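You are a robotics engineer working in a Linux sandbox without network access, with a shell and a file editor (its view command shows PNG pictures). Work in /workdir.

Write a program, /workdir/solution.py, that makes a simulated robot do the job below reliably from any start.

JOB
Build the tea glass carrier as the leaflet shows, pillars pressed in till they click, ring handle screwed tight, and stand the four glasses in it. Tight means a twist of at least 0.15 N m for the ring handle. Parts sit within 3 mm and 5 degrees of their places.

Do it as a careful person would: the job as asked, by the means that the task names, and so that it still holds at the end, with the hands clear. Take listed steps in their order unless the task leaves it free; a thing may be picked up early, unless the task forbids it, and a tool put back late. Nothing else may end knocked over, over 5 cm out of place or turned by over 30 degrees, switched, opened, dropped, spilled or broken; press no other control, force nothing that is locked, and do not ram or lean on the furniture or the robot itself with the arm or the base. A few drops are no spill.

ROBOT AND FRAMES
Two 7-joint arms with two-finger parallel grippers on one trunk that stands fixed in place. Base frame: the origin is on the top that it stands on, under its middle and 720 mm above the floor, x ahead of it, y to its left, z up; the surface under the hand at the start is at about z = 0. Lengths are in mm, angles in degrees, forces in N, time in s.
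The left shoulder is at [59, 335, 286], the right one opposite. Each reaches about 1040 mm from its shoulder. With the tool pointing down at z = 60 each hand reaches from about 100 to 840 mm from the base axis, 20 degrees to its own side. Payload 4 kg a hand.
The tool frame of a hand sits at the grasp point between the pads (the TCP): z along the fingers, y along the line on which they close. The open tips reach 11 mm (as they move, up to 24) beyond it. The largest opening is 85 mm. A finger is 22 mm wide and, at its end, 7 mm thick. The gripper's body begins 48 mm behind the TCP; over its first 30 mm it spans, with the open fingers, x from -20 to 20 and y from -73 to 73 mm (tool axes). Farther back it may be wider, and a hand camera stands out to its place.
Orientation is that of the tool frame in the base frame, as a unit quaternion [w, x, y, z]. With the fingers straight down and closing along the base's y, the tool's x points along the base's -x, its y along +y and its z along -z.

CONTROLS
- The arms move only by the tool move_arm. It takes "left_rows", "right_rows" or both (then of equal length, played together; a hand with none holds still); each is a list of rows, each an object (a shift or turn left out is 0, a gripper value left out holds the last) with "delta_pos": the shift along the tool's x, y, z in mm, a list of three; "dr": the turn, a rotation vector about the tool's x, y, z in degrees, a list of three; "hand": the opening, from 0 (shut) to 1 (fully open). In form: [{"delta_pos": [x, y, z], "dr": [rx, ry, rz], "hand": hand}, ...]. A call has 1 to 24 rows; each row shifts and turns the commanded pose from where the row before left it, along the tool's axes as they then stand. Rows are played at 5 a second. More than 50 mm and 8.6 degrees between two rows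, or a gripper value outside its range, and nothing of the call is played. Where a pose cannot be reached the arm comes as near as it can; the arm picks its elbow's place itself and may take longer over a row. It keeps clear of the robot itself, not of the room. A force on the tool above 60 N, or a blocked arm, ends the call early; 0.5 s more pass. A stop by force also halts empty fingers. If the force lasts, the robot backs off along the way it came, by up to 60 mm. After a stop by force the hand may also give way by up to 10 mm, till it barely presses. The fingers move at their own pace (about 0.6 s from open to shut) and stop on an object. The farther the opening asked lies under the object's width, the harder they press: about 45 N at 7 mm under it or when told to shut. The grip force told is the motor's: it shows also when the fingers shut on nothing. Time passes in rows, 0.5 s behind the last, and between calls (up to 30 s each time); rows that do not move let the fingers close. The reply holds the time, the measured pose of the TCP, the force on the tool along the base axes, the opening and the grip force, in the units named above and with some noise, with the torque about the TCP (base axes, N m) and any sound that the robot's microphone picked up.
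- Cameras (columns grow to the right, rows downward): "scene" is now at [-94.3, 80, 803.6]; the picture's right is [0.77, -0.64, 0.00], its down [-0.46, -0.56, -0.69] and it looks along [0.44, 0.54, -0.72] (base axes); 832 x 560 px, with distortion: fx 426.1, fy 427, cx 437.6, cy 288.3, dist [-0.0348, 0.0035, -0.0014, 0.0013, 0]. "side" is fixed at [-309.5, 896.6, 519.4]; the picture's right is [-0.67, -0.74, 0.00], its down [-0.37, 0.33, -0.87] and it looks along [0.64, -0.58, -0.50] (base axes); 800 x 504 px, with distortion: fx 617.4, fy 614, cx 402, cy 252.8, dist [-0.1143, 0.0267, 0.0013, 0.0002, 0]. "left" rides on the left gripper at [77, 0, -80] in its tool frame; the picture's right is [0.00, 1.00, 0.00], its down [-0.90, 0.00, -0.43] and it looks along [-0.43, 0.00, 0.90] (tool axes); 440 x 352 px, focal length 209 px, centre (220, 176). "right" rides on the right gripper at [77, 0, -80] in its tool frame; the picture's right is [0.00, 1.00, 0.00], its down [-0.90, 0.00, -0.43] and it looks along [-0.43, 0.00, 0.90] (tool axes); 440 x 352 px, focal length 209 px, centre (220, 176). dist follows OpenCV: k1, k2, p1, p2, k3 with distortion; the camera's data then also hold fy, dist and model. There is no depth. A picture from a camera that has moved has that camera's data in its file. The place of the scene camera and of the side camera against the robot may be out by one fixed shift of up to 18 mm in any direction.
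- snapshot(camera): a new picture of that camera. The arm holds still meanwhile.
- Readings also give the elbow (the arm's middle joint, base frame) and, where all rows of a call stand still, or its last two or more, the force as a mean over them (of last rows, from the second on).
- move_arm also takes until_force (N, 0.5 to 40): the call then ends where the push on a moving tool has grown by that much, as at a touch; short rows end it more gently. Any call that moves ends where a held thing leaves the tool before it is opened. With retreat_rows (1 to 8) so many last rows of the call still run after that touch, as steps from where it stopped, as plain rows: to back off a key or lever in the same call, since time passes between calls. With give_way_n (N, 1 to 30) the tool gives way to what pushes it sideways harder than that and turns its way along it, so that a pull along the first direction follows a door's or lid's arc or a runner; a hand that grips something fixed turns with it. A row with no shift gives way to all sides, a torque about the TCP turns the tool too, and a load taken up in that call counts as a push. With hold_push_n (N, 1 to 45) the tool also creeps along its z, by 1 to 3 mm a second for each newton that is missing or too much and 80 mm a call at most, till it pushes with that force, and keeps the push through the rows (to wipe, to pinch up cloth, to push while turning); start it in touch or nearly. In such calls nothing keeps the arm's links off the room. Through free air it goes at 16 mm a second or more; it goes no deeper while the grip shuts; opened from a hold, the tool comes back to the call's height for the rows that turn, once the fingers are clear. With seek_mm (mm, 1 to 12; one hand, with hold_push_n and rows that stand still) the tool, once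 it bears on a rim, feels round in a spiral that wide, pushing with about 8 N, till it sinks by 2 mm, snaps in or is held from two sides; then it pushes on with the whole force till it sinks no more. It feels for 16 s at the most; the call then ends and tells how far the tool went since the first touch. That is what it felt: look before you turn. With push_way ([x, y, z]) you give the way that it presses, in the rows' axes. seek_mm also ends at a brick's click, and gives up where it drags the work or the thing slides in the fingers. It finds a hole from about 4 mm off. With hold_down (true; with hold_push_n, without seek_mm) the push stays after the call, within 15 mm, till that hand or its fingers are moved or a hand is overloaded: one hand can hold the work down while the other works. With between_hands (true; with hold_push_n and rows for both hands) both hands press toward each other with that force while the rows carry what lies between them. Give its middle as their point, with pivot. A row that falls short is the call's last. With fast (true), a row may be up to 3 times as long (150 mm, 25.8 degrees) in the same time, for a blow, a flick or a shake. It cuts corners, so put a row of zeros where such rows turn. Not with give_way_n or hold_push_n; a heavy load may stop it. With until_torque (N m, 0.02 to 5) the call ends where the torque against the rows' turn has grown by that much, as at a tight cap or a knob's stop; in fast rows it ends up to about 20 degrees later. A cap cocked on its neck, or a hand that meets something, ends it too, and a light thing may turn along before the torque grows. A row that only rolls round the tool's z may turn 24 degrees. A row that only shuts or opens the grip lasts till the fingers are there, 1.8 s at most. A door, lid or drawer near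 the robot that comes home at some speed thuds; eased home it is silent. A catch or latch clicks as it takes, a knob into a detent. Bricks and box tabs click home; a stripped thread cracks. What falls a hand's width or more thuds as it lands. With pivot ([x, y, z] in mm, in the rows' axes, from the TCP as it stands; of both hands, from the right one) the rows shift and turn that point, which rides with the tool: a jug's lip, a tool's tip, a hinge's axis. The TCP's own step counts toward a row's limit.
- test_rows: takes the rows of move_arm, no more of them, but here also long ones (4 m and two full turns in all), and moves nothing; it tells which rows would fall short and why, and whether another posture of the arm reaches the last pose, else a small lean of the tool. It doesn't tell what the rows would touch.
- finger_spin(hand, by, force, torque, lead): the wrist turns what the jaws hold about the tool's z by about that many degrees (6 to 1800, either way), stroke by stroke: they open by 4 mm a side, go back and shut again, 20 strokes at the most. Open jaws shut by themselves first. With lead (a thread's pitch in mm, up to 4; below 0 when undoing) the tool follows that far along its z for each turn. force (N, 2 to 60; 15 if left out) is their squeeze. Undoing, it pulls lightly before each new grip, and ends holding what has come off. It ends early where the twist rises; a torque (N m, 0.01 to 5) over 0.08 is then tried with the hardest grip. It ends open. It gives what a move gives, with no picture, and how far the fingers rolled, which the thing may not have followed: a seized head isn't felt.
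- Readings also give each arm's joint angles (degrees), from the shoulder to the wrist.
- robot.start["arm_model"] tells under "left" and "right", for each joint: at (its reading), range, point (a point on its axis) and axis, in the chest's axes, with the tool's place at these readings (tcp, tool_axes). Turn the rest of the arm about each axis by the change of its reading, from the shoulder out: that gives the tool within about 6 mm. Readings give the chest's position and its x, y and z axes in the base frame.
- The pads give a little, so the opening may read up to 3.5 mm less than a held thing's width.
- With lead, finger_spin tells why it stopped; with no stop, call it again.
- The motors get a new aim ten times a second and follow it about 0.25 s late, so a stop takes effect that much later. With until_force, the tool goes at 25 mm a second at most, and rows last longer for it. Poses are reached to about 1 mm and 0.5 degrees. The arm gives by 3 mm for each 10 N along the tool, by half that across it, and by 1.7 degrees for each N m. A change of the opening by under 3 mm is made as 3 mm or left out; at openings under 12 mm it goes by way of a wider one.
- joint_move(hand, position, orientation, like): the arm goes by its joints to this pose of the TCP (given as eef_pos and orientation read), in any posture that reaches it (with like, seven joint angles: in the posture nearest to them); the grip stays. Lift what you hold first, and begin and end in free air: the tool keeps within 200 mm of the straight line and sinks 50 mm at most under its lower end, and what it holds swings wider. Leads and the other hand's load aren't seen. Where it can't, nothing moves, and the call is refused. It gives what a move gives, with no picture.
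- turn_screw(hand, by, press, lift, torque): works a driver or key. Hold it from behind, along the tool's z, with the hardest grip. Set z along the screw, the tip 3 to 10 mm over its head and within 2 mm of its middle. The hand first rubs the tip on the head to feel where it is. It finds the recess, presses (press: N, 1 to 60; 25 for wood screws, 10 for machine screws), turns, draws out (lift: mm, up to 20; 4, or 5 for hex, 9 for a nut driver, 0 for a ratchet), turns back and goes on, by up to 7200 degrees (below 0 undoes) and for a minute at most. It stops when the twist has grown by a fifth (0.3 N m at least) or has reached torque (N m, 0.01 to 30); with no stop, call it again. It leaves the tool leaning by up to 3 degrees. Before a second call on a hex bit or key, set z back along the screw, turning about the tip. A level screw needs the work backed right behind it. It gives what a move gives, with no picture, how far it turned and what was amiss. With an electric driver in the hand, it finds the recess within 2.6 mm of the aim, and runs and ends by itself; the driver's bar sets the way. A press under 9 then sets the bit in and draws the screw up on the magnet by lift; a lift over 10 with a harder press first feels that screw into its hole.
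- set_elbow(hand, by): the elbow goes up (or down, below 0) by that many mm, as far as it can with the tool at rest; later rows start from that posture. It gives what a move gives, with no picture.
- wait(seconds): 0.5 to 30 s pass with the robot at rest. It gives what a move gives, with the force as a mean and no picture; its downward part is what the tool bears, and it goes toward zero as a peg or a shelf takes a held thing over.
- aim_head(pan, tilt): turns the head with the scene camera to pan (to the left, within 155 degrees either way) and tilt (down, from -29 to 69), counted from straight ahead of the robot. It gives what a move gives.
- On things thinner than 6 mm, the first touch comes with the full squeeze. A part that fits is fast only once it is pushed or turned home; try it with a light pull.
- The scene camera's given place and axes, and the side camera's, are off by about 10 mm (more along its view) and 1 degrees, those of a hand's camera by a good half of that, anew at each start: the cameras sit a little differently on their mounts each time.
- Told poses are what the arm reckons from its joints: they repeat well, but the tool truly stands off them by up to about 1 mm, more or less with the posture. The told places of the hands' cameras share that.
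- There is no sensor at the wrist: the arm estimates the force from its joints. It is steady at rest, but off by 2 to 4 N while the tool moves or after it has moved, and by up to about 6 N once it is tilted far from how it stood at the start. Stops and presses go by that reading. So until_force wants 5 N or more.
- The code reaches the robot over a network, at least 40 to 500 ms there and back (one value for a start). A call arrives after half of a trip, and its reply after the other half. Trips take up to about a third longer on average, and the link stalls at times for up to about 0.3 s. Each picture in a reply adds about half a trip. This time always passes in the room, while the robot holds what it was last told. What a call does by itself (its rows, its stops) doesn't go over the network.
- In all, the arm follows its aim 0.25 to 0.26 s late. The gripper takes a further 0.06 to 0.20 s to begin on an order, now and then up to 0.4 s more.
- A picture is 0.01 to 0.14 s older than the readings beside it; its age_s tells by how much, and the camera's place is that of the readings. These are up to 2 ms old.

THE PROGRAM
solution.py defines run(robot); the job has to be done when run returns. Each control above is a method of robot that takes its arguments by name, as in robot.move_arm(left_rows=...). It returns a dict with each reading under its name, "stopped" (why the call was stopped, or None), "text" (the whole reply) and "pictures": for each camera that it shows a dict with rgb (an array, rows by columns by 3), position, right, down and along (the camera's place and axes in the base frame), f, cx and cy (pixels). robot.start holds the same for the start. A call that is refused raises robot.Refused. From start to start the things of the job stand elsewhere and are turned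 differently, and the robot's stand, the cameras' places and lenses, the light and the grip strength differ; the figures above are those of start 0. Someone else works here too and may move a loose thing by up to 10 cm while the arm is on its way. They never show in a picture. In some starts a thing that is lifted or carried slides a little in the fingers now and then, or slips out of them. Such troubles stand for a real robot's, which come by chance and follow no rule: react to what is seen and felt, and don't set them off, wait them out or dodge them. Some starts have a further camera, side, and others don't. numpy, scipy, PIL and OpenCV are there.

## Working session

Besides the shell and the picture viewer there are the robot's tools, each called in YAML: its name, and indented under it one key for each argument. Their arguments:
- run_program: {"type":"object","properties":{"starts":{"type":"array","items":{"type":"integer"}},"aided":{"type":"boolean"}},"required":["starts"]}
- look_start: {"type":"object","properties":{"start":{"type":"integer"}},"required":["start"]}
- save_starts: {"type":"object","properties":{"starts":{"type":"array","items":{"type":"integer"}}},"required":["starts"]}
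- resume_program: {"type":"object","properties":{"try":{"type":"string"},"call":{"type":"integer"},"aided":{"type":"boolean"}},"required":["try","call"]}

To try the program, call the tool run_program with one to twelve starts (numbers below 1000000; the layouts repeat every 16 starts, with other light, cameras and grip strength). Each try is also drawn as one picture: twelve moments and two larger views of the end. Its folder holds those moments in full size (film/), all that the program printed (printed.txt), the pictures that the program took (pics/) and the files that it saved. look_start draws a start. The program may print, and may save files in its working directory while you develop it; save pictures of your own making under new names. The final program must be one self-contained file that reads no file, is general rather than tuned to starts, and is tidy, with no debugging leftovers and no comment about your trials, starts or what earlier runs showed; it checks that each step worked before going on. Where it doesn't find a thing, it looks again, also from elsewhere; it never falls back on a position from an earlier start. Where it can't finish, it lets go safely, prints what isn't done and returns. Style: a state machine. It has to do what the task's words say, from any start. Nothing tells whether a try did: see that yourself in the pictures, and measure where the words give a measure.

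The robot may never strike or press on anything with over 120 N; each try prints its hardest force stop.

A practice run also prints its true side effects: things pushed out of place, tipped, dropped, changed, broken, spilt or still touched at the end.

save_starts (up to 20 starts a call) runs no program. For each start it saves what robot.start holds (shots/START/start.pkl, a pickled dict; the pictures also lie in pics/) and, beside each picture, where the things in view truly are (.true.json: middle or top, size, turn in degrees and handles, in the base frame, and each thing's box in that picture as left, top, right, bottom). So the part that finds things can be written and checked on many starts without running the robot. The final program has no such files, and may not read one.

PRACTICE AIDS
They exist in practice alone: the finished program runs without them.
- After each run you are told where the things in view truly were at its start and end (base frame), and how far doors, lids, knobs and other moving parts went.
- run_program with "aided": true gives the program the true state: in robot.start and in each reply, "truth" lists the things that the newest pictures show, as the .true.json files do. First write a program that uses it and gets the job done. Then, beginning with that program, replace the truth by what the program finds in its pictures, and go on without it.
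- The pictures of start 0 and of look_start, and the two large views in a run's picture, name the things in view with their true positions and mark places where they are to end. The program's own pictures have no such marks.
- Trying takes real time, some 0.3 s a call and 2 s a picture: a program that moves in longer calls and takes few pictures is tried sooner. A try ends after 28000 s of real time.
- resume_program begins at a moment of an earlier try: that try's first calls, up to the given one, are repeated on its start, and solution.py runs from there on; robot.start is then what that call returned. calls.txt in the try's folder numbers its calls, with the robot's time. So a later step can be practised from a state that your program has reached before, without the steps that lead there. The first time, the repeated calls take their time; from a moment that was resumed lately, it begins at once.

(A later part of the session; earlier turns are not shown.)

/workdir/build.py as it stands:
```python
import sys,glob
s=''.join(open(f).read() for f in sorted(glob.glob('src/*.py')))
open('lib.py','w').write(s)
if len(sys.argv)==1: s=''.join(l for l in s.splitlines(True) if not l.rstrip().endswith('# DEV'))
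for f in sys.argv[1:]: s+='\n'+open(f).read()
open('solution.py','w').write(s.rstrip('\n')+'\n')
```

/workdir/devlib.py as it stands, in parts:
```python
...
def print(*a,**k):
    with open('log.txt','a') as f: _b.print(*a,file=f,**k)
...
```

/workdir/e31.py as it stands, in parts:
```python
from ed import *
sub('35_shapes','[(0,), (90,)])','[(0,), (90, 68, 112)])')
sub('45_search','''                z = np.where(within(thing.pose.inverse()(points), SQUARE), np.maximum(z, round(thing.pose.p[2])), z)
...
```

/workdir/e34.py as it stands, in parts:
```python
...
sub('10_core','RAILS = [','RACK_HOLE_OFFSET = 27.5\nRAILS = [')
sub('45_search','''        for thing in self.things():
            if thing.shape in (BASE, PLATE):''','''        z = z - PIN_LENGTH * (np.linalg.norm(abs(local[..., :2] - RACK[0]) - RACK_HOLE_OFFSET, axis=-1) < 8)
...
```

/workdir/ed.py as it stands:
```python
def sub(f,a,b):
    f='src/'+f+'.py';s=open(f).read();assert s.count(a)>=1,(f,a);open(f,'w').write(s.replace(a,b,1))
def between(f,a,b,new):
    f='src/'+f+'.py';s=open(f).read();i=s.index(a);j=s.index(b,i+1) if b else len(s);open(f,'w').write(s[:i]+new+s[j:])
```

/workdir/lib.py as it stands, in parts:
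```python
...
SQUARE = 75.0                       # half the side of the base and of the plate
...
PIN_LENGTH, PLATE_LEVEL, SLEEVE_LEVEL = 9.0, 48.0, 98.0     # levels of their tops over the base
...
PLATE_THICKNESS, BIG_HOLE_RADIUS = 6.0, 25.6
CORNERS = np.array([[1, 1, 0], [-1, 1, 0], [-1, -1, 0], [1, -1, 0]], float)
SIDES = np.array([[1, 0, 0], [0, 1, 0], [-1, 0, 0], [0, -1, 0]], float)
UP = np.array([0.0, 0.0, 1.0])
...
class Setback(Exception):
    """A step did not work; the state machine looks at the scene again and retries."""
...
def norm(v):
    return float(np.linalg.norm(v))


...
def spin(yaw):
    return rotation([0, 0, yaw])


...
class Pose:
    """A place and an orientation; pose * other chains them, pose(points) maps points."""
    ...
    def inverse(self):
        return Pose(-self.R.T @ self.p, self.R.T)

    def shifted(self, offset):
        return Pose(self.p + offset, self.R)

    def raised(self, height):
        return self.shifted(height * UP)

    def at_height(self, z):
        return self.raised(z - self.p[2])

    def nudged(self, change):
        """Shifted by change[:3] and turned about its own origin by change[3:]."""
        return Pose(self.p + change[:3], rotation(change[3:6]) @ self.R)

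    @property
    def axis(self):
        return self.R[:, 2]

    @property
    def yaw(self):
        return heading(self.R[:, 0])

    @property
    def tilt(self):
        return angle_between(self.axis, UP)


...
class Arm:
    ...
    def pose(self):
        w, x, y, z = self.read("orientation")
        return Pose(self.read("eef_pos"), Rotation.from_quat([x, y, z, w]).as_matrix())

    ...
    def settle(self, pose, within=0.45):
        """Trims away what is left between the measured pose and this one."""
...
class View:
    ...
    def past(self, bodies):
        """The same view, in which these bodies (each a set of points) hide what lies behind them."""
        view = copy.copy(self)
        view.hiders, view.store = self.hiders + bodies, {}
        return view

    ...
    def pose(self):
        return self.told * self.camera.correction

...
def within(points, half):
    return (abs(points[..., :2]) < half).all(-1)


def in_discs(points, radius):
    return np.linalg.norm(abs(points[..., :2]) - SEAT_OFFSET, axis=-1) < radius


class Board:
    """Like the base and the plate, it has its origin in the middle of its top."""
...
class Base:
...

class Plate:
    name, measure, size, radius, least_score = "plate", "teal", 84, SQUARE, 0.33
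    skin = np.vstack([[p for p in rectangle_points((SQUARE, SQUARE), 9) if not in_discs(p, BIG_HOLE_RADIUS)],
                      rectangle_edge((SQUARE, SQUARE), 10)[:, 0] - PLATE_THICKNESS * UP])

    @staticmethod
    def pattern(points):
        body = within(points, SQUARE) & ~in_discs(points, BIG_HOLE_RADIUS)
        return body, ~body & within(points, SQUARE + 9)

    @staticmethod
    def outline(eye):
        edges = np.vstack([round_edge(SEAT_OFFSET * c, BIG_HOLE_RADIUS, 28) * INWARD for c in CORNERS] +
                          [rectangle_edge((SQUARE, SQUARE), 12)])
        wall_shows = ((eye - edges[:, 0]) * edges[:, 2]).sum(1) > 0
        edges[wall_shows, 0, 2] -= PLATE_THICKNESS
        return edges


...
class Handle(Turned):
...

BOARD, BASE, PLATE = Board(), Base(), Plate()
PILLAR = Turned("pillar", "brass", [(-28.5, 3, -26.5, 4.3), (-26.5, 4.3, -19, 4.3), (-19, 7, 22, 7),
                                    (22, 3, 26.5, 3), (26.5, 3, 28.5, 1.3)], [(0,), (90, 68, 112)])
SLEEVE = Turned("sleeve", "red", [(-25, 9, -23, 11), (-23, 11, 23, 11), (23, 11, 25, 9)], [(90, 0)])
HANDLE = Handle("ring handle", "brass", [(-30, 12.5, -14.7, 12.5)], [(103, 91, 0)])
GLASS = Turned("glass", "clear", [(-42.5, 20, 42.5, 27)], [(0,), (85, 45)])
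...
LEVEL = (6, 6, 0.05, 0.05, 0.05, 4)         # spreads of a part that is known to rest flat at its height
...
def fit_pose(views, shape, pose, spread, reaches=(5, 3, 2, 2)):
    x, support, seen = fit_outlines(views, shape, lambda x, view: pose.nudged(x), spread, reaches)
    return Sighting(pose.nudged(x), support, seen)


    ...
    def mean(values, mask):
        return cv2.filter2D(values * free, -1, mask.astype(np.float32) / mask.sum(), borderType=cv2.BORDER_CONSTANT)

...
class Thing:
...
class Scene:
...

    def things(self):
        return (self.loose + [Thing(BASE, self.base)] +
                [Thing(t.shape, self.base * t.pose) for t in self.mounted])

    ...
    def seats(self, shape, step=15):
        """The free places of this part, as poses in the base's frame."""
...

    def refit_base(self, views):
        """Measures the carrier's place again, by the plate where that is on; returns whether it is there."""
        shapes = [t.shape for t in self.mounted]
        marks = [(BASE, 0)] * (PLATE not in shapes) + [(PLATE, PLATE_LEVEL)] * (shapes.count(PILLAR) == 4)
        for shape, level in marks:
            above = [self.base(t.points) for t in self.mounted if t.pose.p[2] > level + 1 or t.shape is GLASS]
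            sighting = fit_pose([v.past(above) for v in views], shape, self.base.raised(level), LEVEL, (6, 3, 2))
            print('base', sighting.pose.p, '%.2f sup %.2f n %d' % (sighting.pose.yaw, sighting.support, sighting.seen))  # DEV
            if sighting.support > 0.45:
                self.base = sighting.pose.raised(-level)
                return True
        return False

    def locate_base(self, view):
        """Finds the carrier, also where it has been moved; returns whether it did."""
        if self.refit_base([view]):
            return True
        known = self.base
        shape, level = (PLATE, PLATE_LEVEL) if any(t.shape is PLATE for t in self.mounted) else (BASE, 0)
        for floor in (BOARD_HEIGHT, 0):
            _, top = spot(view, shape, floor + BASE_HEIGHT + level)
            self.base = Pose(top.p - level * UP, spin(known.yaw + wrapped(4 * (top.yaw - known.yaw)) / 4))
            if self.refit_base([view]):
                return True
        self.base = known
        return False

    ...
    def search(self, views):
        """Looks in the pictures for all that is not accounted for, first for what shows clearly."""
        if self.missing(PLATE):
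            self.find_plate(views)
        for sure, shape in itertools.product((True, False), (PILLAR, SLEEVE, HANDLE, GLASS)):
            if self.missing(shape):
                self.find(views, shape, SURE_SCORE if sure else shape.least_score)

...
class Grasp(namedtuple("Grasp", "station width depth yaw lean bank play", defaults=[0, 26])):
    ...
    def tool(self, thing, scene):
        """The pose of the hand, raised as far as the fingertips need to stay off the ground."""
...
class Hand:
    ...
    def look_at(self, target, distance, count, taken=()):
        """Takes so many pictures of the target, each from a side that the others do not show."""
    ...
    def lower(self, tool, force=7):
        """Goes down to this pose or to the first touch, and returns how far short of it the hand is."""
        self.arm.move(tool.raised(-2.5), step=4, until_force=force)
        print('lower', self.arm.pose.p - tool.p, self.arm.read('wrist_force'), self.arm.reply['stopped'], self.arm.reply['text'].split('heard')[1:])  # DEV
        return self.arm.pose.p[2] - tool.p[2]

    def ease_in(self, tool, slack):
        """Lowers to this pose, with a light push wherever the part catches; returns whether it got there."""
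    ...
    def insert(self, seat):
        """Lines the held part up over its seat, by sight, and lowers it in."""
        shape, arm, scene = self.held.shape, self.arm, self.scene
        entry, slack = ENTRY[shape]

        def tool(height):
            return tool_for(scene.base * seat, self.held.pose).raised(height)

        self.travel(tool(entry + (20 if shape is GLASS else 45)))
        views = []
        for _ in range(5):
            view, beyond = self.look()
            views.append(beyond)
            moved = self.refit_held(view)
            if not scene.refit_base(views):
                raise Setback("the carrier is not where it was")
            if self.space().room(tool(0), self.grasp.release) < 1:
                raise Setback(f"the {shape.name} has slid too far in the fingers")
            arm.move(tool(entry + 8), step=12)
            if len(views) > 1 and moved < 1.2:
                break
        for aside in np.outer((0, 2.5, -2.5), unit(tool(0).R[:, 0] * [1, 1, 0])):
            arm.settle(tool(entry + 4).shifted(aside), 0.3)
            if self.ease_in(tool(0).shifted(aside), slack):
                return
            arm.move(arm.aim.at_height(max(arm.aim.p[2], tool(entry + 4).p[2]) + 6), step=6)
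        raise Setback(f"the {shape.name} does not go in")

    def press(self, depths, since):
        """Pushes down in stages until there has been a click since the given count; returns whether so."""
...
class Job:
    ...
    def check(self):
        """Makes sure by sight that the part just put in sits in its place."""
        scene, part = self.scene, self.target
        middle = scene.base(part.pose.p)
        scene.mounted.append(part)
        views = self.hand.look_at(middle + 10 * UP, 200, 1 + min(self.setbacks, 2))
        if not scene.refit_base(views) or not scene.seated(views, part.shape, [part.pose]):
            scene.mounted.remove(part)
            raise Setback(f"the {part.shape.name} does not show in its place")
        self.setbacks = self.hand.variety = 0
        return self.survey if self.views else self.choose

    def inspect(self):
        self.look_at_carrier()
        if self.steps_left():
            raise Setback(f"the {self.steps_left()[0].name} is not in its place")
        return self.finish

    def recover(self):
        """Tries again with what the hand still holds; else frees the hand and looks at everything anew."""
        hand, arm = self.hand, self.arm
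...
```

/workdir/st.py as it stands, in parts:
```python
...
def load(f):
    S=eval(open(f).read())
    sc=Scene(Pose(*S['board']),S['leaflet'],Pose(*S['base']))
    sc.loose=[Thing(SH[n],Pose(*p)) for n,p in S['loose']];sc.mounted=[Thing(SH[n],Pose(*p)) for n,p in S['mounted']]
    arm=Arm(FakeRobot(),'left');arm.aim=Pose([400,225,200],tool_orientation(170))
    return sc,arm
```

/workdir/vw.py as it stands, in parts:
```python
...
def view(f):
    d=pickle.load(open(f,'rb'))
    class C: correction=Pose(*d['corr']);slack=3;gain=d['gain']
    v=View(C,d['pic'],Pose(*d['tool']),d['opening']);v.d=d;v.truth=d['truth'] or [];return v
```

```bash
cd /workdir && cat vw.py | head -20; cat > o34.py <<'EOF'
# how well the base shows through the plate, and how well a glass's offset is measured
from vw import *
import lib
lib.print=lambda *a,**k:None
class Covered(Base):
    @staticmethod
    def outline(eye):
        edges=Base.outline(eye)
        cr=[edges[:,0]+(eye-edges[:,0])*z/eye[2] for z in (42,48)]
        return edges[np.all([in_discs(c,BIG_HOLE_RADIUS-3)|~within(c,SQUARE+3) for c in cr],axis=0)]
def frame(T):
    P=np.array([t['centre'][:2] for t in T if t['name']=='brass pillar' and abs(t['centre'][2]-49)<2],float)
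    M=[t['centre'][:2] for t in T if t['name'] in('carrier base','ring handle')]
    if len(P)<4 or not M: return None
    c=np.vstack([P,M]).mean(0);a=np.angle((((P-c)@[1,1j])**4).mean())/4
    return Pose([*c,29],spin(np.degrees(a)))
def go(r):
    F=sorted(glob.glob(r+'/view*.pkl'));D=[pickle.load(open(f,'rb')) for f in F]
    ok=[i for i,d in enumerate(D) if any(t['name']=='ring handle' and abs(t['centre'][2]-157)<1 for t in d['truth'] or [])]
    first=[i for i in ok if D[i]['opening']>80]
    if not first: return None
    i=first[0];V=[view(F[i])];C=frame(D[i]['truth'])
    if not C: return None
    above=[C(SLEEVE.skin+73*UP),C(Pose(128*UP,spin(0))(HANDLE.skin)),C(Pose(128*UP,spin(90))(HANDLE.skin))]
    V=[v.past(above) for v in V];pil=[C(PILLAR.skin+64*s+19.5*UP) for s in SIDES]
    top=fit_pose(V,PLATE,C.raised(48),LEVEL,(6,3,2));b=fit_pose([v.past(pil) for v in V],Covered,top.pose.raised(-48),LEVEL,(3,2,2))
    pt=[t['centre'] for t in D[i]['truth'] if t['name']=='teal hole plate'][0]
    out=np.r_[(top.pose.p-C.p)[:2],top.pose.yaw-C.yaw,(b.pose.p-C.p)[:2],b.pose.yaw-C.yaw,b.support,b.seen,(pt-C.p)[:2]]
    T=D[-1]['truth'];C=frame(T);G=[np.array(t['centre'],float) for t in T if t['name']=='tea glass' and abs(t['centre'][2]-72)<3];E=[]
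    if C and len(G)==4:
        V=[view(f) for f in F[-4:]]
        for g in G:
            s=C(40*CORNERS+42.5*UP);s=s[np.argmin(np.linalg.norm(s-g,axis=1))]
            E.append(np.r_[[(fit_pose(v,GLASS,Pose(s),LEVEL,(4,3,2,2)).pose.p-g)[:2] for v in (V,V[:2],V[:1])]].ravel())
    return r,out,E
if __name__=='__main__':
    from multiprocessing import Pool
    R=[x for x in Pool(2).map(go,sorted(r for a in sys.argv[1:] for r in glob.glob('runs/'+a+'*'))) if x]
    for r,o,E in R: print(r[5:],o)
    O=np.array([x[1] for x in R]);print(O.mean(0),O.std(0))
    E=np.array(sum((x[2] for x in R),[]));print(len(E),E.mean(0),E.std(0),abs(E).max(0))
EOF
python3 o34.py 017 018 025 026
```

```text
import pickle,glob,sys,time,numpy as np
import lib
from lib import *
np.set_printoptions(precision=2,suppress=True,linewidth=200)
def view(f):
    d=pickle.load(open(f,'rb'))
    class C: correction=Pose(*d['corr']);slack=3;gain=d['gain']
    v=View(C,d['pic'],Pose(*d['tool']),d['opening']);v.d=d;v.truth=d['truth'] or [];return v
017_start48 [-0.79  0.35 -0.22 -0.32  0.51 -0.15  1.   53.   -0.83  0.  ]
017_start49 [-0.62  0.17 -0.59 -1.47  0.12 -0.26  1.   56.    1.   -0.83]
017_start50 [ 0.51 -0.29 -0.45 -0.39 -0.24 -0.19  1.   67.    1.17  0.  ]
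017_start51 [ 0.96  0.37  0.2   0.22  0.83 -0.07  1.   60.    0.17 -0.17]
017_start52 [ 0.38  1.15 -0.71 -0.02  0.91 -0.31  1.   65.    0.    0.  ]
017_start53 [ 0.05  0.45  0.45  0.62  0.11  0.16  1.   67.   -1.    0.  ]
017_start54 [ 0.59 -0.71 -0.23 -0.24 -0.77 -0.07  1.   67.    0.    0.  ]
017_start55 [ 0.97 -0.1   0.29 -0.15 -0.18  0.    1.   66.    1.    0.17]
017_start58 [-0.32 -0.35 -0.28  0.24 -0.43 -0.05  1.   67.   -1.17  0.17]
017_start59 [-0.45 -1.16  0.4  -0.7  -0.73  0.17  1.   56.    0.17 -0.83]
017_start63 [-0.06 -1.65  0.23  0.13 -0.92  0.11  0.98 58.    0.   -1.  ]
018_start64 [-1.08 -0.38 -0.44 -0.38 -0.46 -0.17  1.   52.   -0.83  0.  ]
018_start65 [-0.05 -1.01 -0.41 -0.97 -0.71 -0.13  0.98 62.    1.    0.  ]
018_start67 [ 0.49  0.19 -0.14 -0.26  0.4  -0.13  1.   56.    0.67  0.33]
018_start72 [ 0.77 -0.94  0.52  0.31 -0.17  0.24  1.   57.    0.   -0.17]
018_start73 [-1.45  1.56  0.36 -0.87  1.26  0.53  1.   50.    0.    1.  ]
018_start74 [ 1.01 -0.41  0.03 -0.06 -0.61  0.11  1.   66.    0.17  0.  ]
018_start75 [-0.8  -1.67  0.04 -0.58 -0.84 -0.12  1.   63.    0.83 -0.83]
018_start76 [-0.64  0.73 -0.34 -0.92  0.17 -0.07  1.   55.    0.67  0.67]
018_start77 [-1.39 -0.02 -0.18 -0.91 -0.37  0.07  0.98 63.   -0.83  1.  ]
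018_start78 [ 0.52  0.83  0.5  -0.5   0.75  0.31  1.   67.    1.   -0.17]
018_start79 [ 1.05  0.64 -0.36  0.67  0.22 -0.24  0.98 59.    0.83  0.17]
018_start91 [-1.36 -0.51 -0.19 -1.18  0.02 -0.18  1.   66.   -1.    0.  ]
025_start107 [ 0.9  -0.33  0.14  0.17 -0.3  -0.11  1.   62.    1.    0.  ]
025_start88 [ 0.12  0.62  0.22  0.1   0.04  0.23  1.   66.   -0.17  0.83]
025_start89 [-0.32  0.42 -0.06  0.29  0.43 -0.14  1.   62.   -0.17 -0.17]
025_start90 [-0.56  0.52  0.11 -0.11  0.71 -0.15  1.   66.   -1.   -0.17]
025_start93 [ 1.04 -0.07  0.64  0.02 -0.43  0.18  1.   68.    0.67  0.17]
025_start94 [-1.52 -0.24 -0.6  -1.63 -1.02 -0.27  1.   54.   -0.83  0.17]
025_start95 [ 1.44 -0.73  0.45  0.87 -0.12  0.01  1.   58.    1.   -0.17]
026_start97 [ 0.21 -1.   -0.16 -0.06 -0.18 -0.28  1.   55.    0.    0.  ]
026_start98 [ 1.06  0.4  -0.14  0.24  1.12 -0.14  1.   59.    0.83 -0.83]
026_start99 [ 0.78  0.33  0.42  0.19  0.92 -0.09  0.98 60.    0.17 -0.17]
[ 0.04 -0.09 -0.02 -0.23  0.   -0.04  1.   60.85  0.14 -0.03] [0.85 0.75 0.37 0.59 0.62 0.19 0.01 5.18 0.73 0.47]
116 [-0.01  0.19 -0.01  0.19 -0.2   0.14] [0.59 0.64 0.61 0.63 0.63 0.69] [1.67 1.83 1.67 2.09 1.78 1.69]
```

```bash
cd /workdir && python3 - <<'EOF'
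import glob,re,numpy as np
np.set_printoptions(precision=2,suppress=True,linewidth=200)
A={}
for r in sorted(r for a in ('017','018','025','026') for r in glob.glob('runs/'+a+'*')):
    n=None;st=None
    for l in open(r+'/log.txt',errors='ignore'):
        if l.startswith('=='): st=l.split()[1]
        if l.startswith('held'): n=l.split()[1]
        if l.startswith('lower') and st=='mount':
            A.setdefault(n,[]).append([float(x) for x in re.search(r'\[(.*?)\]',l).group(1).split()])
for n,a in A.items():
    a=np.array(a);a=a[abs(a[:,2])<3];print(n,len(a),a.mean(0),a.std(0),np.percentile(np.hypot(a[:,0],a[:,1]),[50,90,100]))
EOF
```

```text
pillar 137 [0.1  0.03 1.22] [0.35 0.3  0.61] [0.37 0.74 1.2 ]
plate 34 [ 0.1  -0.09  0.16] [0.58 0.48 0.32] [0.73 1.04 1.31]
sleeve 34 [ 0.01 -0.05 -0.06] [0.37 0.4  0.27] [0.51 0.8  1.02]
ring 3 [-0.45 -0.6   2.81] [0.34 0.45 0.23] [0.83 1.14 1.22]
glass 126 [-0.    0.08 -0.16] [0.55 0.53 0.31] [0.61 1.18 2.24]
```

```bash
cd /workdir && cat > e1.py <<'EOF'
from ed import *
sub('35_shapes','''class Plate:
''','''class CoveredBase(Base):
    """The base as it shows through the holes of the plate."""

    @staticmethod
    def outline(eye):
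        edges = Base.outline(eye)
        passes = [edges[:, 0] + (eye - edges[:, 0]) * z / eye[2] for z in (PLATE_LEVEL - PLATE_THICKNESS, PLATE_LEVEL)]
        return edges[np.all([in_discs(p, BIG_HOLE_RADIUS - 3) | ~within(p, SQUARE + 3) for p in passes], axis=0)]


class Plate:
''')
sub('35_shapes','BOARD, BASE, PLATE = Board(), Base(), Plate()','BOARD, BASE, COVERED_BASE, PLATE = Board(), Base(), CoveredBase(), Plate()')
between('45_search','    def refit_base(self, views):','    def locate_base','''    def sight(self, views, mark, reaches):
        """Fits the base or the plate, given in the base's frame, past the parts that stand above it."""
        above = [self.base(t.points) for t in self.mounted
                 if t.shape is GLASS or t.shape is not PLATE and t.pose.p[2] > mark.pose.p[2]]
        return fit_pose([v.past(above) for v in views], mark.shape, self.base * mark.pose, LEVEL, reaches)

    def refit_base(self, views):
        """Measures the carrier's place again, by the plate where that is on; returns whether it is there."""
        marks = [Thing(BASE, Pose())] + [Thing(PLATE, Pose(PLATE_LEVEL * UP))] * (not self.seats(PILLAR))
        for mark in [self.plate] if self.plate else marks:
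            sighting = self.sight(views, mark, (6, 3, 2))
            print('base', sighting.pose.p, '%.2f sup %.2f n %d' % (sighting.pose.yaw, sighting.support, sighting.seen))  # DEV
            if sighting.support > 0.45:
                self.base = sighting.pose * mark.pose.inverse()
                return True
        return False

    def refit_plate(self, views):
        """Measures where the plate has come to lie within its play on the pillars."""
        base = self.sight(views, Thing(COVERED_BASE, Pose()), (3, 2, 2))
        plate = base.pose.inverse() * self.base * self.plate.pose
        print('plate play', plate.p, plate.yaw, base.support, base.seen)  # DEV
        if base.support > 0.7 and base.seen > 30 and norm(plate.p[:2]) < 1.8:
            self.base, self.plate.pose = base.pose, plate

''')
sub('45_search','''    def things(self):
''','''    @property
    def plate(self):
        """The plate, once it is on the carrier."""
        return next((t for t in self.mounted if t.shape is PLATE), None)

    def things(self):
''')
sub('45_search','(PLATE, PLATE_LEVEL) if any(t.shape is PLATE for t in self.mounted) else (BASE, 0)','(PLATE, PLATE_LEVEL) if self.plate else (BASE, 0)')
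sub('70_job','''        self.setbacks = self.hand.variety = 0
        return self.survey if self.views else self.choose
''','''        self.setbacks = self.hand.variety = 0
        return self.gauge if part.shape is HANDLE else self.survey if self.views else self.choose

    def gauge(self):
        """Looks at the base through the clamped plate, so that the glasses will stand true to their seats."""
        views = self.hand.look_at(self.scene.base.p + 30 * UP, 220, 3)
        if not self.scene.refit_base(views):
            raise Setback("the carrier is not where it was")
        self.scene.refit_plate(views)
        return self.survey if self.views else self.choose
''')
sub('60_hand','''            if self.ease_in(tool(0).shifted(aside), slack):
                return
''','''            if self.ease_in(tool(0).shifted(aside), slack):
                if shape is GLASS:      # its hole leaves it some play, so it is set down a second time, finely
                    arm.settle(tool(4), 0.3)
                    self.lower(tool(0))
                return
''')
EOF
python3 e1.py && grep -n "def seats" -A9 src/45_search.py && python3 build.py devlib.py && python3 -c "import solution"; awk 'length>120 && !/# DEV/' lib.py
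```

```text
117:    def seats(self, shape, step=15):
118-        """The free places of this part, as poses in the base's frame."""
119-        places = {PILLAR: SOCKET_OFFSET * SIDES + (PILLAR.half - PIN_LENGTH) * UP, PLATE: [PLATE_LEVEL * UP],
120-                  SLEEVE: [(PLATE_LEVEL + SLEEVE.half) * UP], HANDLE: [(SLEEVE_LEVEL + HANDLE.half) * UP],
121-                  GLASS: SEAT_OFFSET * CORNERS + GLASS.half * UP}[shape]
122-        taken = [t.pose.p for t in self.mounted if t.shape is shape]
123-        return [Pose(p, spin(yaw)) for p in places if all(norm(p - q) > 20 for q in taken)
124-                for yaw in range(0, 360, max(step, 90) if shape is PLATE else step)]
125-
126-    def missing(self, shape):
```

```bash
cd /workdir && cat > e1.py <<'EOF'
from ed import *
sub('60_hand','arm.settle(tool(4), 0.3)','arm.settle(tool(0).at_height(arm.pose.p[2] + 4), 0.3)')
EOF
python3 e1.py && python3 build.py devlib.py && python3 -c "import solution"
```

```text
(no output)
```

run_program:
  starts: [220,221,222,223,209,210,219,224]
  aided: true

```text
start 220: the program ran to its end; ended at 1100 s after 827 calls; force stops 0; side effects: none; picture: runs/028_start220/film.png
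truly, at the start (base frame, mm): teal hole plate middle [249.0, 225.0, 22.0], turned -90.0 degrees; red sleeve middle [494.0, 94.0, 34.0], turned -4.0 degrees; tea glass middle [211.0, 393.0, 52.0], turned 101.0 degrees; tea glass middle [312.0, 362.0, 52.0], turned -84.0 degrees; tea glass middle [396.0, 403.0, 52.0], turned 17.0 degrees; tea glass middle [497.0, 344.0, 52.0], turned -170.0 degrees; brass pillar middle [217.0, 107.0, 41.0], turned -90.0 degrees; brass pillar middle [217.0, 52.0, 41.0], turned -90.0 degrees; brass pillar middle [272.0, 107.0, 41.0], turned -90.0 degrees; brass pillar middle [272.0, 52.0, 41.0], turned -90.0 degrees; ring handle middle [397.0, 91.0, 18.0], turned 149.0 degrees; mug middle [383.0, 575.0, 124.0], turned -128.0 degrees; tea cup middle [473.0, 581.0, 116.0], turned -97.0 degrees; mug middle [314.0, 582.0, 124.0], turned -114.0 degrees; tea cup middle [547.0, 573.0, 116.0], turned -92.0 degrees; serving tray middle [450.0, 650.0, 100.0], turned -90.0 degrees
truly, at the end (base frame, mm): teal hole plate middle [433.0, 224.0, 74.0], turned -89.0 degrees; red sleeve middle [433.0, 224.0, 102.0], turned 12.0 degrees; tea glass middle [393.0, 183.0, 72.0], turned -49.0 degrees; tea glass middle [471.0, 265.0, 72.0], turned -119.0 degrees; tea glass middle [391.0, 262.0, 72.0], turned 77.0 degrees; tea glass middle [475.0, 185.0, 72.0], turned 56.0 degrees; brass pillar middle [431.0, 288.0, 49.0], turned -74.0 degrees; brass pillar middle [368.0, 222.0, 49.0], turned -44.0 degrees; brass pillar middle [434.0, 160.0, 49.0], turned -59.0 degrees; brass pillar middle [496.0, 225.0, 49.0], turned -89.0 degrees; ring handle middle [432.0, 224.0, 157.0], turned -133.0 degrees; carrier base middle [432.0, 224.0, 73.0], turned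 -89.0 degrees; pale parts board middle [344.0, 224.0, 11.0], turned -90.0 degrees; glass carrier leaflet middle [665.0, 225.0, 133.0], turned -90.0 degrees; tea bag middle [382.0, -325.0, 4.0], turned 24.0 degrees; saucer middle [275.0, -270.0, 9.0], turned -90.0 degrees

start 221: the program ran to its end; ended at 1050 s after 779 calls; force stops 0; side effects: none; picture: runs/028_start221/film.png
truly, at the start (base frame, mm): teal hole plate middle [199.0, 175.0, 22.0], turned -90.0 degrees; red sleeve middle [456.0, -23.0, 34.0], turned -153.0 degrees; tea glass middle [164.0, 330.0, 52.0], turned -90.0 degrees; tea glass middle [249.0, 330.0, 52.0], turned -90.0 degrees; tea glass middle [334.0, 302.0, 52.0], turned -172.0 degrees; tea glass middle [433.0, 322.0, 52.0], turned 47.0 degrees; brass pillar middle [167.0, 57.0, 41.0], turned -90.0 degrees; brass pillar middle [167.0, 2.0, 41.0], turned -90.0 degrees; brass pillar middle [222.0, 57.0, 41.0], turned -90.0 degrees; brass pillar middle [222.0, 2.0, 41.0], turned -90.0 degrees; ring handle middle [400.0, -20.0, 18.0], turned -85.0 degrees; mug middle [333.0, 525.0, 124.0], turned -128.0 degrees; tea cup middle [423.0, 531.0, 116.0], turned -97.0 degrees; tea cup middle [497.0, 523.0, 116.0], turned -92.0 degrees; mug middle [264.0, 532.0, 124.0], turned -114.0 degrees; serving tray middle [400.0, 600.0, 100.0], turned -90.0 degrees
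truly, at the end (base frame, mm): teal hole plate middle [383.0, 169.0, 74.0], turned -87.0 degrees; red sleeve middle [383.0, 169.0, 102.0], turned -134.0 degrees; tea glass middle [340.0, 207.0, 72.0], turned 29.0 degrees; tea glass middle [426.0, 132.0, 72.0], turned -116.0 degrees; tea glass middle [419.0, 213.0, 72.0], turned -140.0 degrees; tea glass middle [344.0, 128.0, 72.0], turned 5.0 degrees; brass pillar middle [378.0, 234.0, 49.0], turned -11.0 degrees; brass pillar middle [318.0, 166.0, 49.0], turned -87.0 degrees; brass pillar middle [386.0, 106.0, 49.0], turned -41.0 degrees; brass pillar middle [446.0, 174.0, 49.0], turned -86.0 degrees; ring handle middle [382.0, 170.0, 157.0], turned -157.0 degrees; carrier base middle [382.0, 170.0, 73.0], turned -86.0 degrees; glass carrier leaflet middle [615.0, 175.0, 133.0], turned -90.0 degrees; pale parts board middle [294.0, 173.0, 11.0], turned -90.0 degrees; milk jug middle [430.0, -250.0, 50.0], turned 60.0 degrees; tea bag middle [332.0, -375.0, 4.0], turned 24.0 degrees

start 222: the program ran to its end; ended at 1042 s after 775 calls; force stops 0; side effects: none; picture: runs/028_start222/film.png
truly, at the start (base frame, mm): teal hole plate middle [249.0, 225.0, 22.0], turned -90.0 degrees; red sleeve middle [481.0, 23.0, 34.0], turned 160.0 degrees; tea glass middle [208.0, 344.0, 52.0], turned 3.0 degrees; tea glass middle [299.0, 380.0, 52.0], turned -90.0 degrees; tea glass middle [392.0, 359.0, 52.0], turned -61.0 degrees; tea glass middle [548.0, 378.0, 43.0], turned -100.0 degrees; brass pillar middle [217.0, 107.0, 41.0], turned -90.0 degrees; brass pillar middle [217.0, 52.0, 41.0], turned -90.0 degrees; brass pillar middle [272.0, 107.0, 41.0], turned -90.0 degrees; brass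 pillar middle [272.0, 52.0, 41.0], turned -90.0 degrees; ring handle middle [526.0, 59.0, 13.0], turned -76.0 degrees; mug middle [383.0, 575.0, 124.0], turned -128.0 degrees; mug middle [314.0, 582.0, 124.0], turned -114.0 degrees; tea cup middle [473.0, 581.0, 116.0], turned -97.0 degrees; serving tray middle [450.0, 650.0, 100.0], turned -90.0 degrees; mixture packet middle [483.0, 720.0, 108.0], turned 178.0 degrees
truly, at the end (base frame, mm): teal hole plate middle [427.0, 224.0, 74.0], turned -89.0 degrees; red sleeve middle [427.0, 224.0, 102.0], turned 175.0 degrees; tea glass middle [467.0, 265.0, 72.0], turned 5.0 degrees; tea glass middle [388.0, 182.0, 72.0], turned -149.0 degrees; tea glass middle [387.0, 263.0, 72.0], turned -59.0 degrees; tea glass middle [466.0, 183.0, 72.0], turned -164.0 degrees; brass pillar middle [364.0, 223.0, 49.0], turned -88.0 degrees; brass pillar middle [426.0, 288.0, 49.0], turned -14.0 degrees; brass pillar middle [429.0, 160.0, 49.0], turned 12.0 degrees; brass pillar middle [492.0, 225.0, 49.0], turned -88.0 degrees; ring handle middle [428.0, 224.0, 157.0], turned 57.0 degrees; carrier base middle [428.0, 224.0, 73.0], turned -89.0 degrees; pale parts board middle [342.0, 225.0, 11.0], turned -90.0 degrees; glass carrier leaflet middle [665.0, 225.0, 133.0], turned -90.0 degrees; tea bag middle [382.0, -325.0, 4.0], turned 24.0 degrees; saucer middle [275.0, -270.0, 9.0], turned -90.0 degrees

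start 223: the program ran to its end; ended at 952 s after 725 calls; force stops 0; side effects: none; picture: runs/028_start223/film.png
truly, at the start (base frame, mm): teal hole plate middle [249.0, 225.0, 22.0], turned -90.0 degrees; red sleeve middle [499.0, 113.0, 34.0], turned 28.0 degrees; tea glass middle [130.0, 406.0, 23.0], turned 108.0 degrees; tea glass middle [299.0, 380.0, 52.0], turned -90.0 degrees; tea glass middle [420.0, 386.0, 52.0], turned -36.0 degrees; tea glass middle [506.0, 340.0, 52.0], turned 0.0 degrees; brass pillar middle [217.0, 107.0, 41.0], turned -90.0 degrees; brass pillar middle [217.0, 52.0, 41.0], turned -90.0 degrees; brass pillar middle [272.0, 107.0, 41.0], turned -90.0 degrees; brass pillar middle [272.0, 52.0, 41.0], turned -90.0 degrees; ring handle middle [484.0, 20.0, 13.0], turned -171.0 degrees; mug middle [383.0, 575.0, 124.0], turned -128.0 degrees; tea cup middle [472.0, 581.0, 116.0], turned -97.0 degrees; tea cup middle [547.0, 574.0, 116.0], turned -92.0 degrees; mug middle [314.0, 582.0, 124.0], turned -114.0 degrees; serving tray middle [450.0, 650.0, 100.0], turned -90.0 degrees
truly, at the end (base frame, mm): teal hole plate middle [429.0, 224.0, 74.0], turned -90.0 degrees; red sleeve middle [429.0, 224.0, 102.0], turned 44.0 degrees; tea glass middle [471.0, 263.0, 72.0], turned -46.0 degrees; tea glass middle [390.0, 263.0, 72.0], turned -60.0 degrees; tea glass middle [470.0, 183.0, 72.0], turned -36.0 degrees; tea glass middle [390.0, 185.0, 72.0], turned -76.0 degrees; brass pillar middle [494.0, 224.0, 49.0], turned -60.0 degrees; brass pillar middle [430.0, 288.0, 49.0], turned -75.0 degrees; brass pillar middle [366.0, 224.0, 49.0], turned -90.0 degrees; brass pillar middle [430.0, 160.0,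 49.0], turned -45.0 degrees; ring handle middle [430.0, 224.0, 157.0], turned -112.0 degrees; carrier base middle [430.0, 224.0, 73.0], turned -90.0 degrees; pale parts board middle [343.0, 224.0, 11.0], turned -90.0 degrees; glass carrier leaflet middle [665.0, 225.0, 133.0], turned -90.0 degrees; tea bag middle [382.0, -325.0, 4.0], turned 24.0 degrees; saucer middle [275.0, -270.0, 9.0], turned -90.0 degrees

start 209: the program ran to its end; ended at 903 s after 696 calls; force stops 0; side effects: none; picture: runs/028_start209/film.png
truly, at the start (base frame, mm): teal hole plate middle [249.0, 225.0, 22.0], turned -90.0 degrees; red sleeve middle [538.0, 137.0, 25.0], turned -114.0 degrees; tea glass middle [185.0, 398.0, 52.0], turned -70.0 degrees; tea glass middle [299.0, 380.0, 52.0], turned -90.0 degrees; tea glass middle [384.0, 380.0, 52.0], turned -90.0 degrees; tea glass middle [469.0, 380.0, 52.0], turned -90.0 degrees; brass pillar middle [217.0, 107.0, 41.0], turned -90.0 degrees; brass pillar middle [217.0, 52.0, 41.0], turned -90.0 degrees; brass pillar middle [272.0, 107.0, 41.0], turned -90.0 degrees; brass pillar middle [272.0, 52.0, 41.0], turned -90.0 degrees; ring handle middle [514.0, 49.0, 13.0], turned -149.0 degrees; tea cup middle [473.0, 581.0, 116.0], turned -97.0 degrees; tea cup middle [547.0, 573.0, 116.0], turned -92.0 degrees; mug middle [383.0, 575.0, 124.0], turned -128.0 degrees; serving tray middle [450.0, 650.0, 100.0], turned -90.0 degrees; peanut packet middle [550.0, 710.0, 128.0], turned -91.0 degrees
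truly, at the end (base frame, mm): teal hole plate middle [434.0, 221.0, 74.0], turned -83.0 degrees; red sleeve middle [434.0, 221.0, 102.0], turned -106.0 degrees; tea glass middle [389.0, 255.0, 72.0], turned 26.0 degrees; tea glass middle [468.0, 265.0, 72.0], turned -84.0 degrees; tea glass middle [478.0, 184.0, 72.0], turned -158.0 degrees; tea glass middle [400.0, 175.0, 72.0], turned 131.0 degrees; brass pillar middle [426.0, 284.0, 49.0], turned -8.0 degrees; brass pillar middle [370.0, 214.0, 49.0], turned -84.0 degrees; brass pillar middle [440.0, 157.0, 49.0], turned -53.0 degrees; brass pillar middle [497.0, 228.0, 49.0], turned -84.0 degrees; ring handle middle [433.0, 221.0, 157.0], turned -143.0 degrees; carrier base middle [433.0, 221.0, 73.0], turned -84.0 degrees; pale parts board middle [345.0, 224.0, 11.0], turned -90.0 degrees; tea bag middle [382.0, -325.0, 4.0], turned 24.0 degrees; saucer middle [275.0, -270.0, 9.0], turned -90.0 degrees; milk jug middle [480.0, -200.0, 50.0], turned 60.0 degrees

start 210: the program ran to its end; ended at 835 s after 674 calls; force stops 0; side effects: none; picture: runs/028_start210/film.png
truly, at the start (base frame, mm): teal hole plate middle [249.0, 225.0, 22.0], turned -90.0 degrees; red sleeve middle [493.0, 107.0, 34.0], turned 129.0 degrees; tea glass middle [203.0, 349.0, 52.0], turned -14.0 degrees; tea glass middle [299.0, 380.0, 52.0], turned -90.0 degrees; tea glass middle [384.0, 380.0, 52.0], turned -90.0 degrees; tea glass middle [460.0, 354.0, 52.0], turned -84.0 degrees; brass pillar middle [217.0, 107.0, 41.0], turned -90.0 degrees; brass pillar middle [217.0, 52.0, 41.0], turned -90.0 degrees; brass pillar middle [272.0, 107.0, 41.0], turned -90.0 degrees; brass pillar middle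 [272.0, 52.0, 41.0], turned -90.0 degrees; ring handle middle [384.0, 33.0, 18.0], turned -167.0 degrees; mug middle [383.0, 575.0, 124.0], turned -128.0 degrees; mug middle [314.0, 582.0, 124.0], turned -114.0 degrees; tea cup middle [473.0, 581.0, 116.0], turned -97.0 degrees; tea cup middle [547.0, 573.0, 116.0], turned -92.0 degrees; sugar bowl lid middle [550.0, -75.0, 76.0], turned -90.0 degrees
truly, at the end (base frame, mm): teal hole plate middle [434.0, 221.0, 74.0], turned -87.0 degrees; red sleeve middle [434.0, 221.0, 102.0], turned 148.0 degrees; tea glass middle [394.0, 178.0, 72.0], turned -131.0 degrees; tea glass middle [472.0, 262.0, 72.0], turned -87.0 degrees; tea glass middle [391.0, 259.0, 72.0], turned -72.0 degrees; tea glass middle [474.0, 183.0, 72.0], turned -96.0 degrees; brass pillar middle [430.0, 285.0, 49.0], turned -72.0 degrees; brass pillar middle [369.0, 218.0, 49.0], turned -42.0 degrees; brass pillar middle [436.0, 157.0, 49.0], turned -54.0 degrees; brass pillar middle [497.0, 224.0, 49.0], turned -87.0 degrees; ring handle middle [433.0, 221.0, 157.0], turned -144.0 degrees; carrier base middle [433.0, 221.0, 73.0], turned -87.0 degrees; glass carrier leaflet middle [665.0, 225.0, 133.0], turned -90.0 degrees; pale parts board middle [344.0, 224.0, 11.0], turned -90.0 degrees; tea bag middle [382.0, -325.0, 4.0], turned 24.0 degrees; saucer middle [275.0, -270.0, 9.0], turned -90.0 degrees

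start 219: the program ran to its end; ended at 1047 s after 728 calls; force stops 0; side effects: none; picture: runs/028_start219/film.png
truly, at the start (base frame, mm): teal hole plate middle [199.0, 175.0, 22.0], turned -90.0 degrees; red sleeve middle [371.0, 57.0, 34.0], turned -5.0 degrees; tea glass middle [164.0, 330.0, 52.0], turned -90.0 degrees; tea glass middle [249.0, 330.0, 52.0], turned -90.0 degrees; tea glass middle [341.0, 356.0, 52.0], turned 85.0 degrees; tea glass middle [500.0, 345.0, 43.0], turned -17.0 degrees; brass pillar middle [167.0, 57.0, 41.0], turned -90.0 degrees; brass pillar middle [167.0, 2.0, 41.0], turned -90.0 degrees; brass pillar middle [222.0, 57.0, 41.0], turned -90.0 degrees; brass pillar middle [222.0, 2.0, 41.0], turned -90.0 degrees; ring handle middle [454.0, -10.0, 18.0], turned 34.0 degrees; tea cup middle [423.0, 531.0, 116.0], turned -97.0 degrees; mug middle [333.0, 525.0, 124.0], turned -128.0 degrees; tea cup middle [497.0, 523.0, 116.0], turned -92.0 degrees; mug middle [264.0, 532.0, 124.0], turned -114.0 degrees; serving tray middle [400.0, 600.0, 100.0], turned -90.0 degrees
truly, at the end (base frame, mm): teal hole plate middle [384.0, 172.0, 74.0], turned -84.0 degrees; red sleeve middle [384.0, 172.0, 102.0], turned 14.0 degrees; tea glass middle [348.0, 127.0, 72.0], turned 155.0 degrees; tea glass middle [420.0, 215.0, 72.0], turned -115.0 degrees; tea glass middle [426.0, 135.0, 72.0], turned 16.0 degrees; tea glass middle [339.0, 208.0, 72.0], turned 67.0 degrees; brass pillar middle [377.0, 235.0, 49.0], turned 5.0 degrees; brass pillar middle [319.0, 165.0, 49.0], turned -40.0 degrees; brass pillar middle [389.0, 108.0, 49.0], turned -39.0 degrees; brass pillar middle [447.0, 178.0, 49.0],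 turned -85.0 degrees; ring handle middle [383.0, 172.0, 157.0], turned -143.0 degrees; carrier base middle [383.0, 172.0, 73.0], turned -84.0 degrees; pale parts board middle [295.0, 174.0, 11.0], turned -90.0 degrees; milk jug middle [430.0, -250.0, 50.0], turned 60.0 degrees; glass carrier leaflet middle [615.0, 175.0, 133.0], turned -90.0 degrees; tea bag middle [332.0, -375.0, 4.0], turned 24.0 degrees

start 224: the program ran to its end; ended at 906 s after 721 calls; force stops 0; side effects: none; picture: runs/028_start224/film.png
truly, at the start (base frame, mm): teal hole plate middle [249.0, 425.0, 22.0], turned -90.0 degrees; red sleeve middle [504.0, 252.0, 34.0], turned 98.0 degrees; tea glass middle [107.0, 595.0, 23.0], turned 92.0 degrees; tea glass middle [309.0, 605.0, 52.0], turned 90.0 degrees; tea glass middle [384.0, 580.0, 52.0], turned -90.0 degrees; tea glass middle [551.0, 562.0, 44.0], turned -165.0 degrees; brass pillar middle [217.0, 307.0, 41.0], turned -90.0 degrees; brass pillar middle [217.0, 252.0, 41.0], turned -90.0 degrees; brass pillar middle [272.0, 307.0, 41.0], turned -90.0 degrees; brass pillar middle [272.0, 252.0, 41.0], turned -90.0 degrees; ring handle middle [397.0, 287.0, 18.0], turned -47.0 degrees; milk jug middle [480.0, 0.0, 50.0], turned 60.0 degrees; teaspoon middle [380.0, 90.0, 7.0], turned 93.0 degrees; mug middle [383.0, 775.0, 124.0], turned -128.0 degrees; teaspoon middle [420.0, 90.0, 7.0], turned 86.0 degrees; tea cup middle [473.0, 781.0, 116.0], turned -97.0 degrees
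truly, at the end (base frame, mm): teal hole plate middle [428.0, 424.0, 74.0], turned -89.0 degrees; red sleeve middle [428.0, 425.0, 102.0], turned 130.0 degrees; tea glass middle [388.0, 385.0, 72.0], turned -73.0 degrees; tea glass middle [469.0, 385.0, 72.0], turned 46.0 degrees; tea glass middle [388.0, 462.0, 72.0], turned -104.0 degrees; tea glass middle [467.0, 464.0, 72.0], turned -168.0 degrees; brass pillar middle [429.0, 361.0, 49.0], turned -119.0 degrees; brass pillar middle [492.0, 426.0, 49.0], turned -45.0 degrees; brass pillar middle [364.0, 424.0, 49.0], turned 46.0 degrees; brass pillar middle [427.0, 489.0, 49.0], turned 1.0 degrees; ring handle middle [428.0, 425.0, 157.0], turned -90.0 degrees; carrier base middle [428.0, 425.0, 73.0], turned -89.0 degrees; pale parts board middle [343.0, 425.0, 11.0], turned -90.0 degrees; glass carrier leaflet middle [665.0, 425.0, 133.0], turned -90.0 degrees; sugar bowl lid middle [550.0, 125.0, 76.0], turned -90.0 degrees; mug middle [383.0, 775.0, 124.0], turned -128.0 degrees
```

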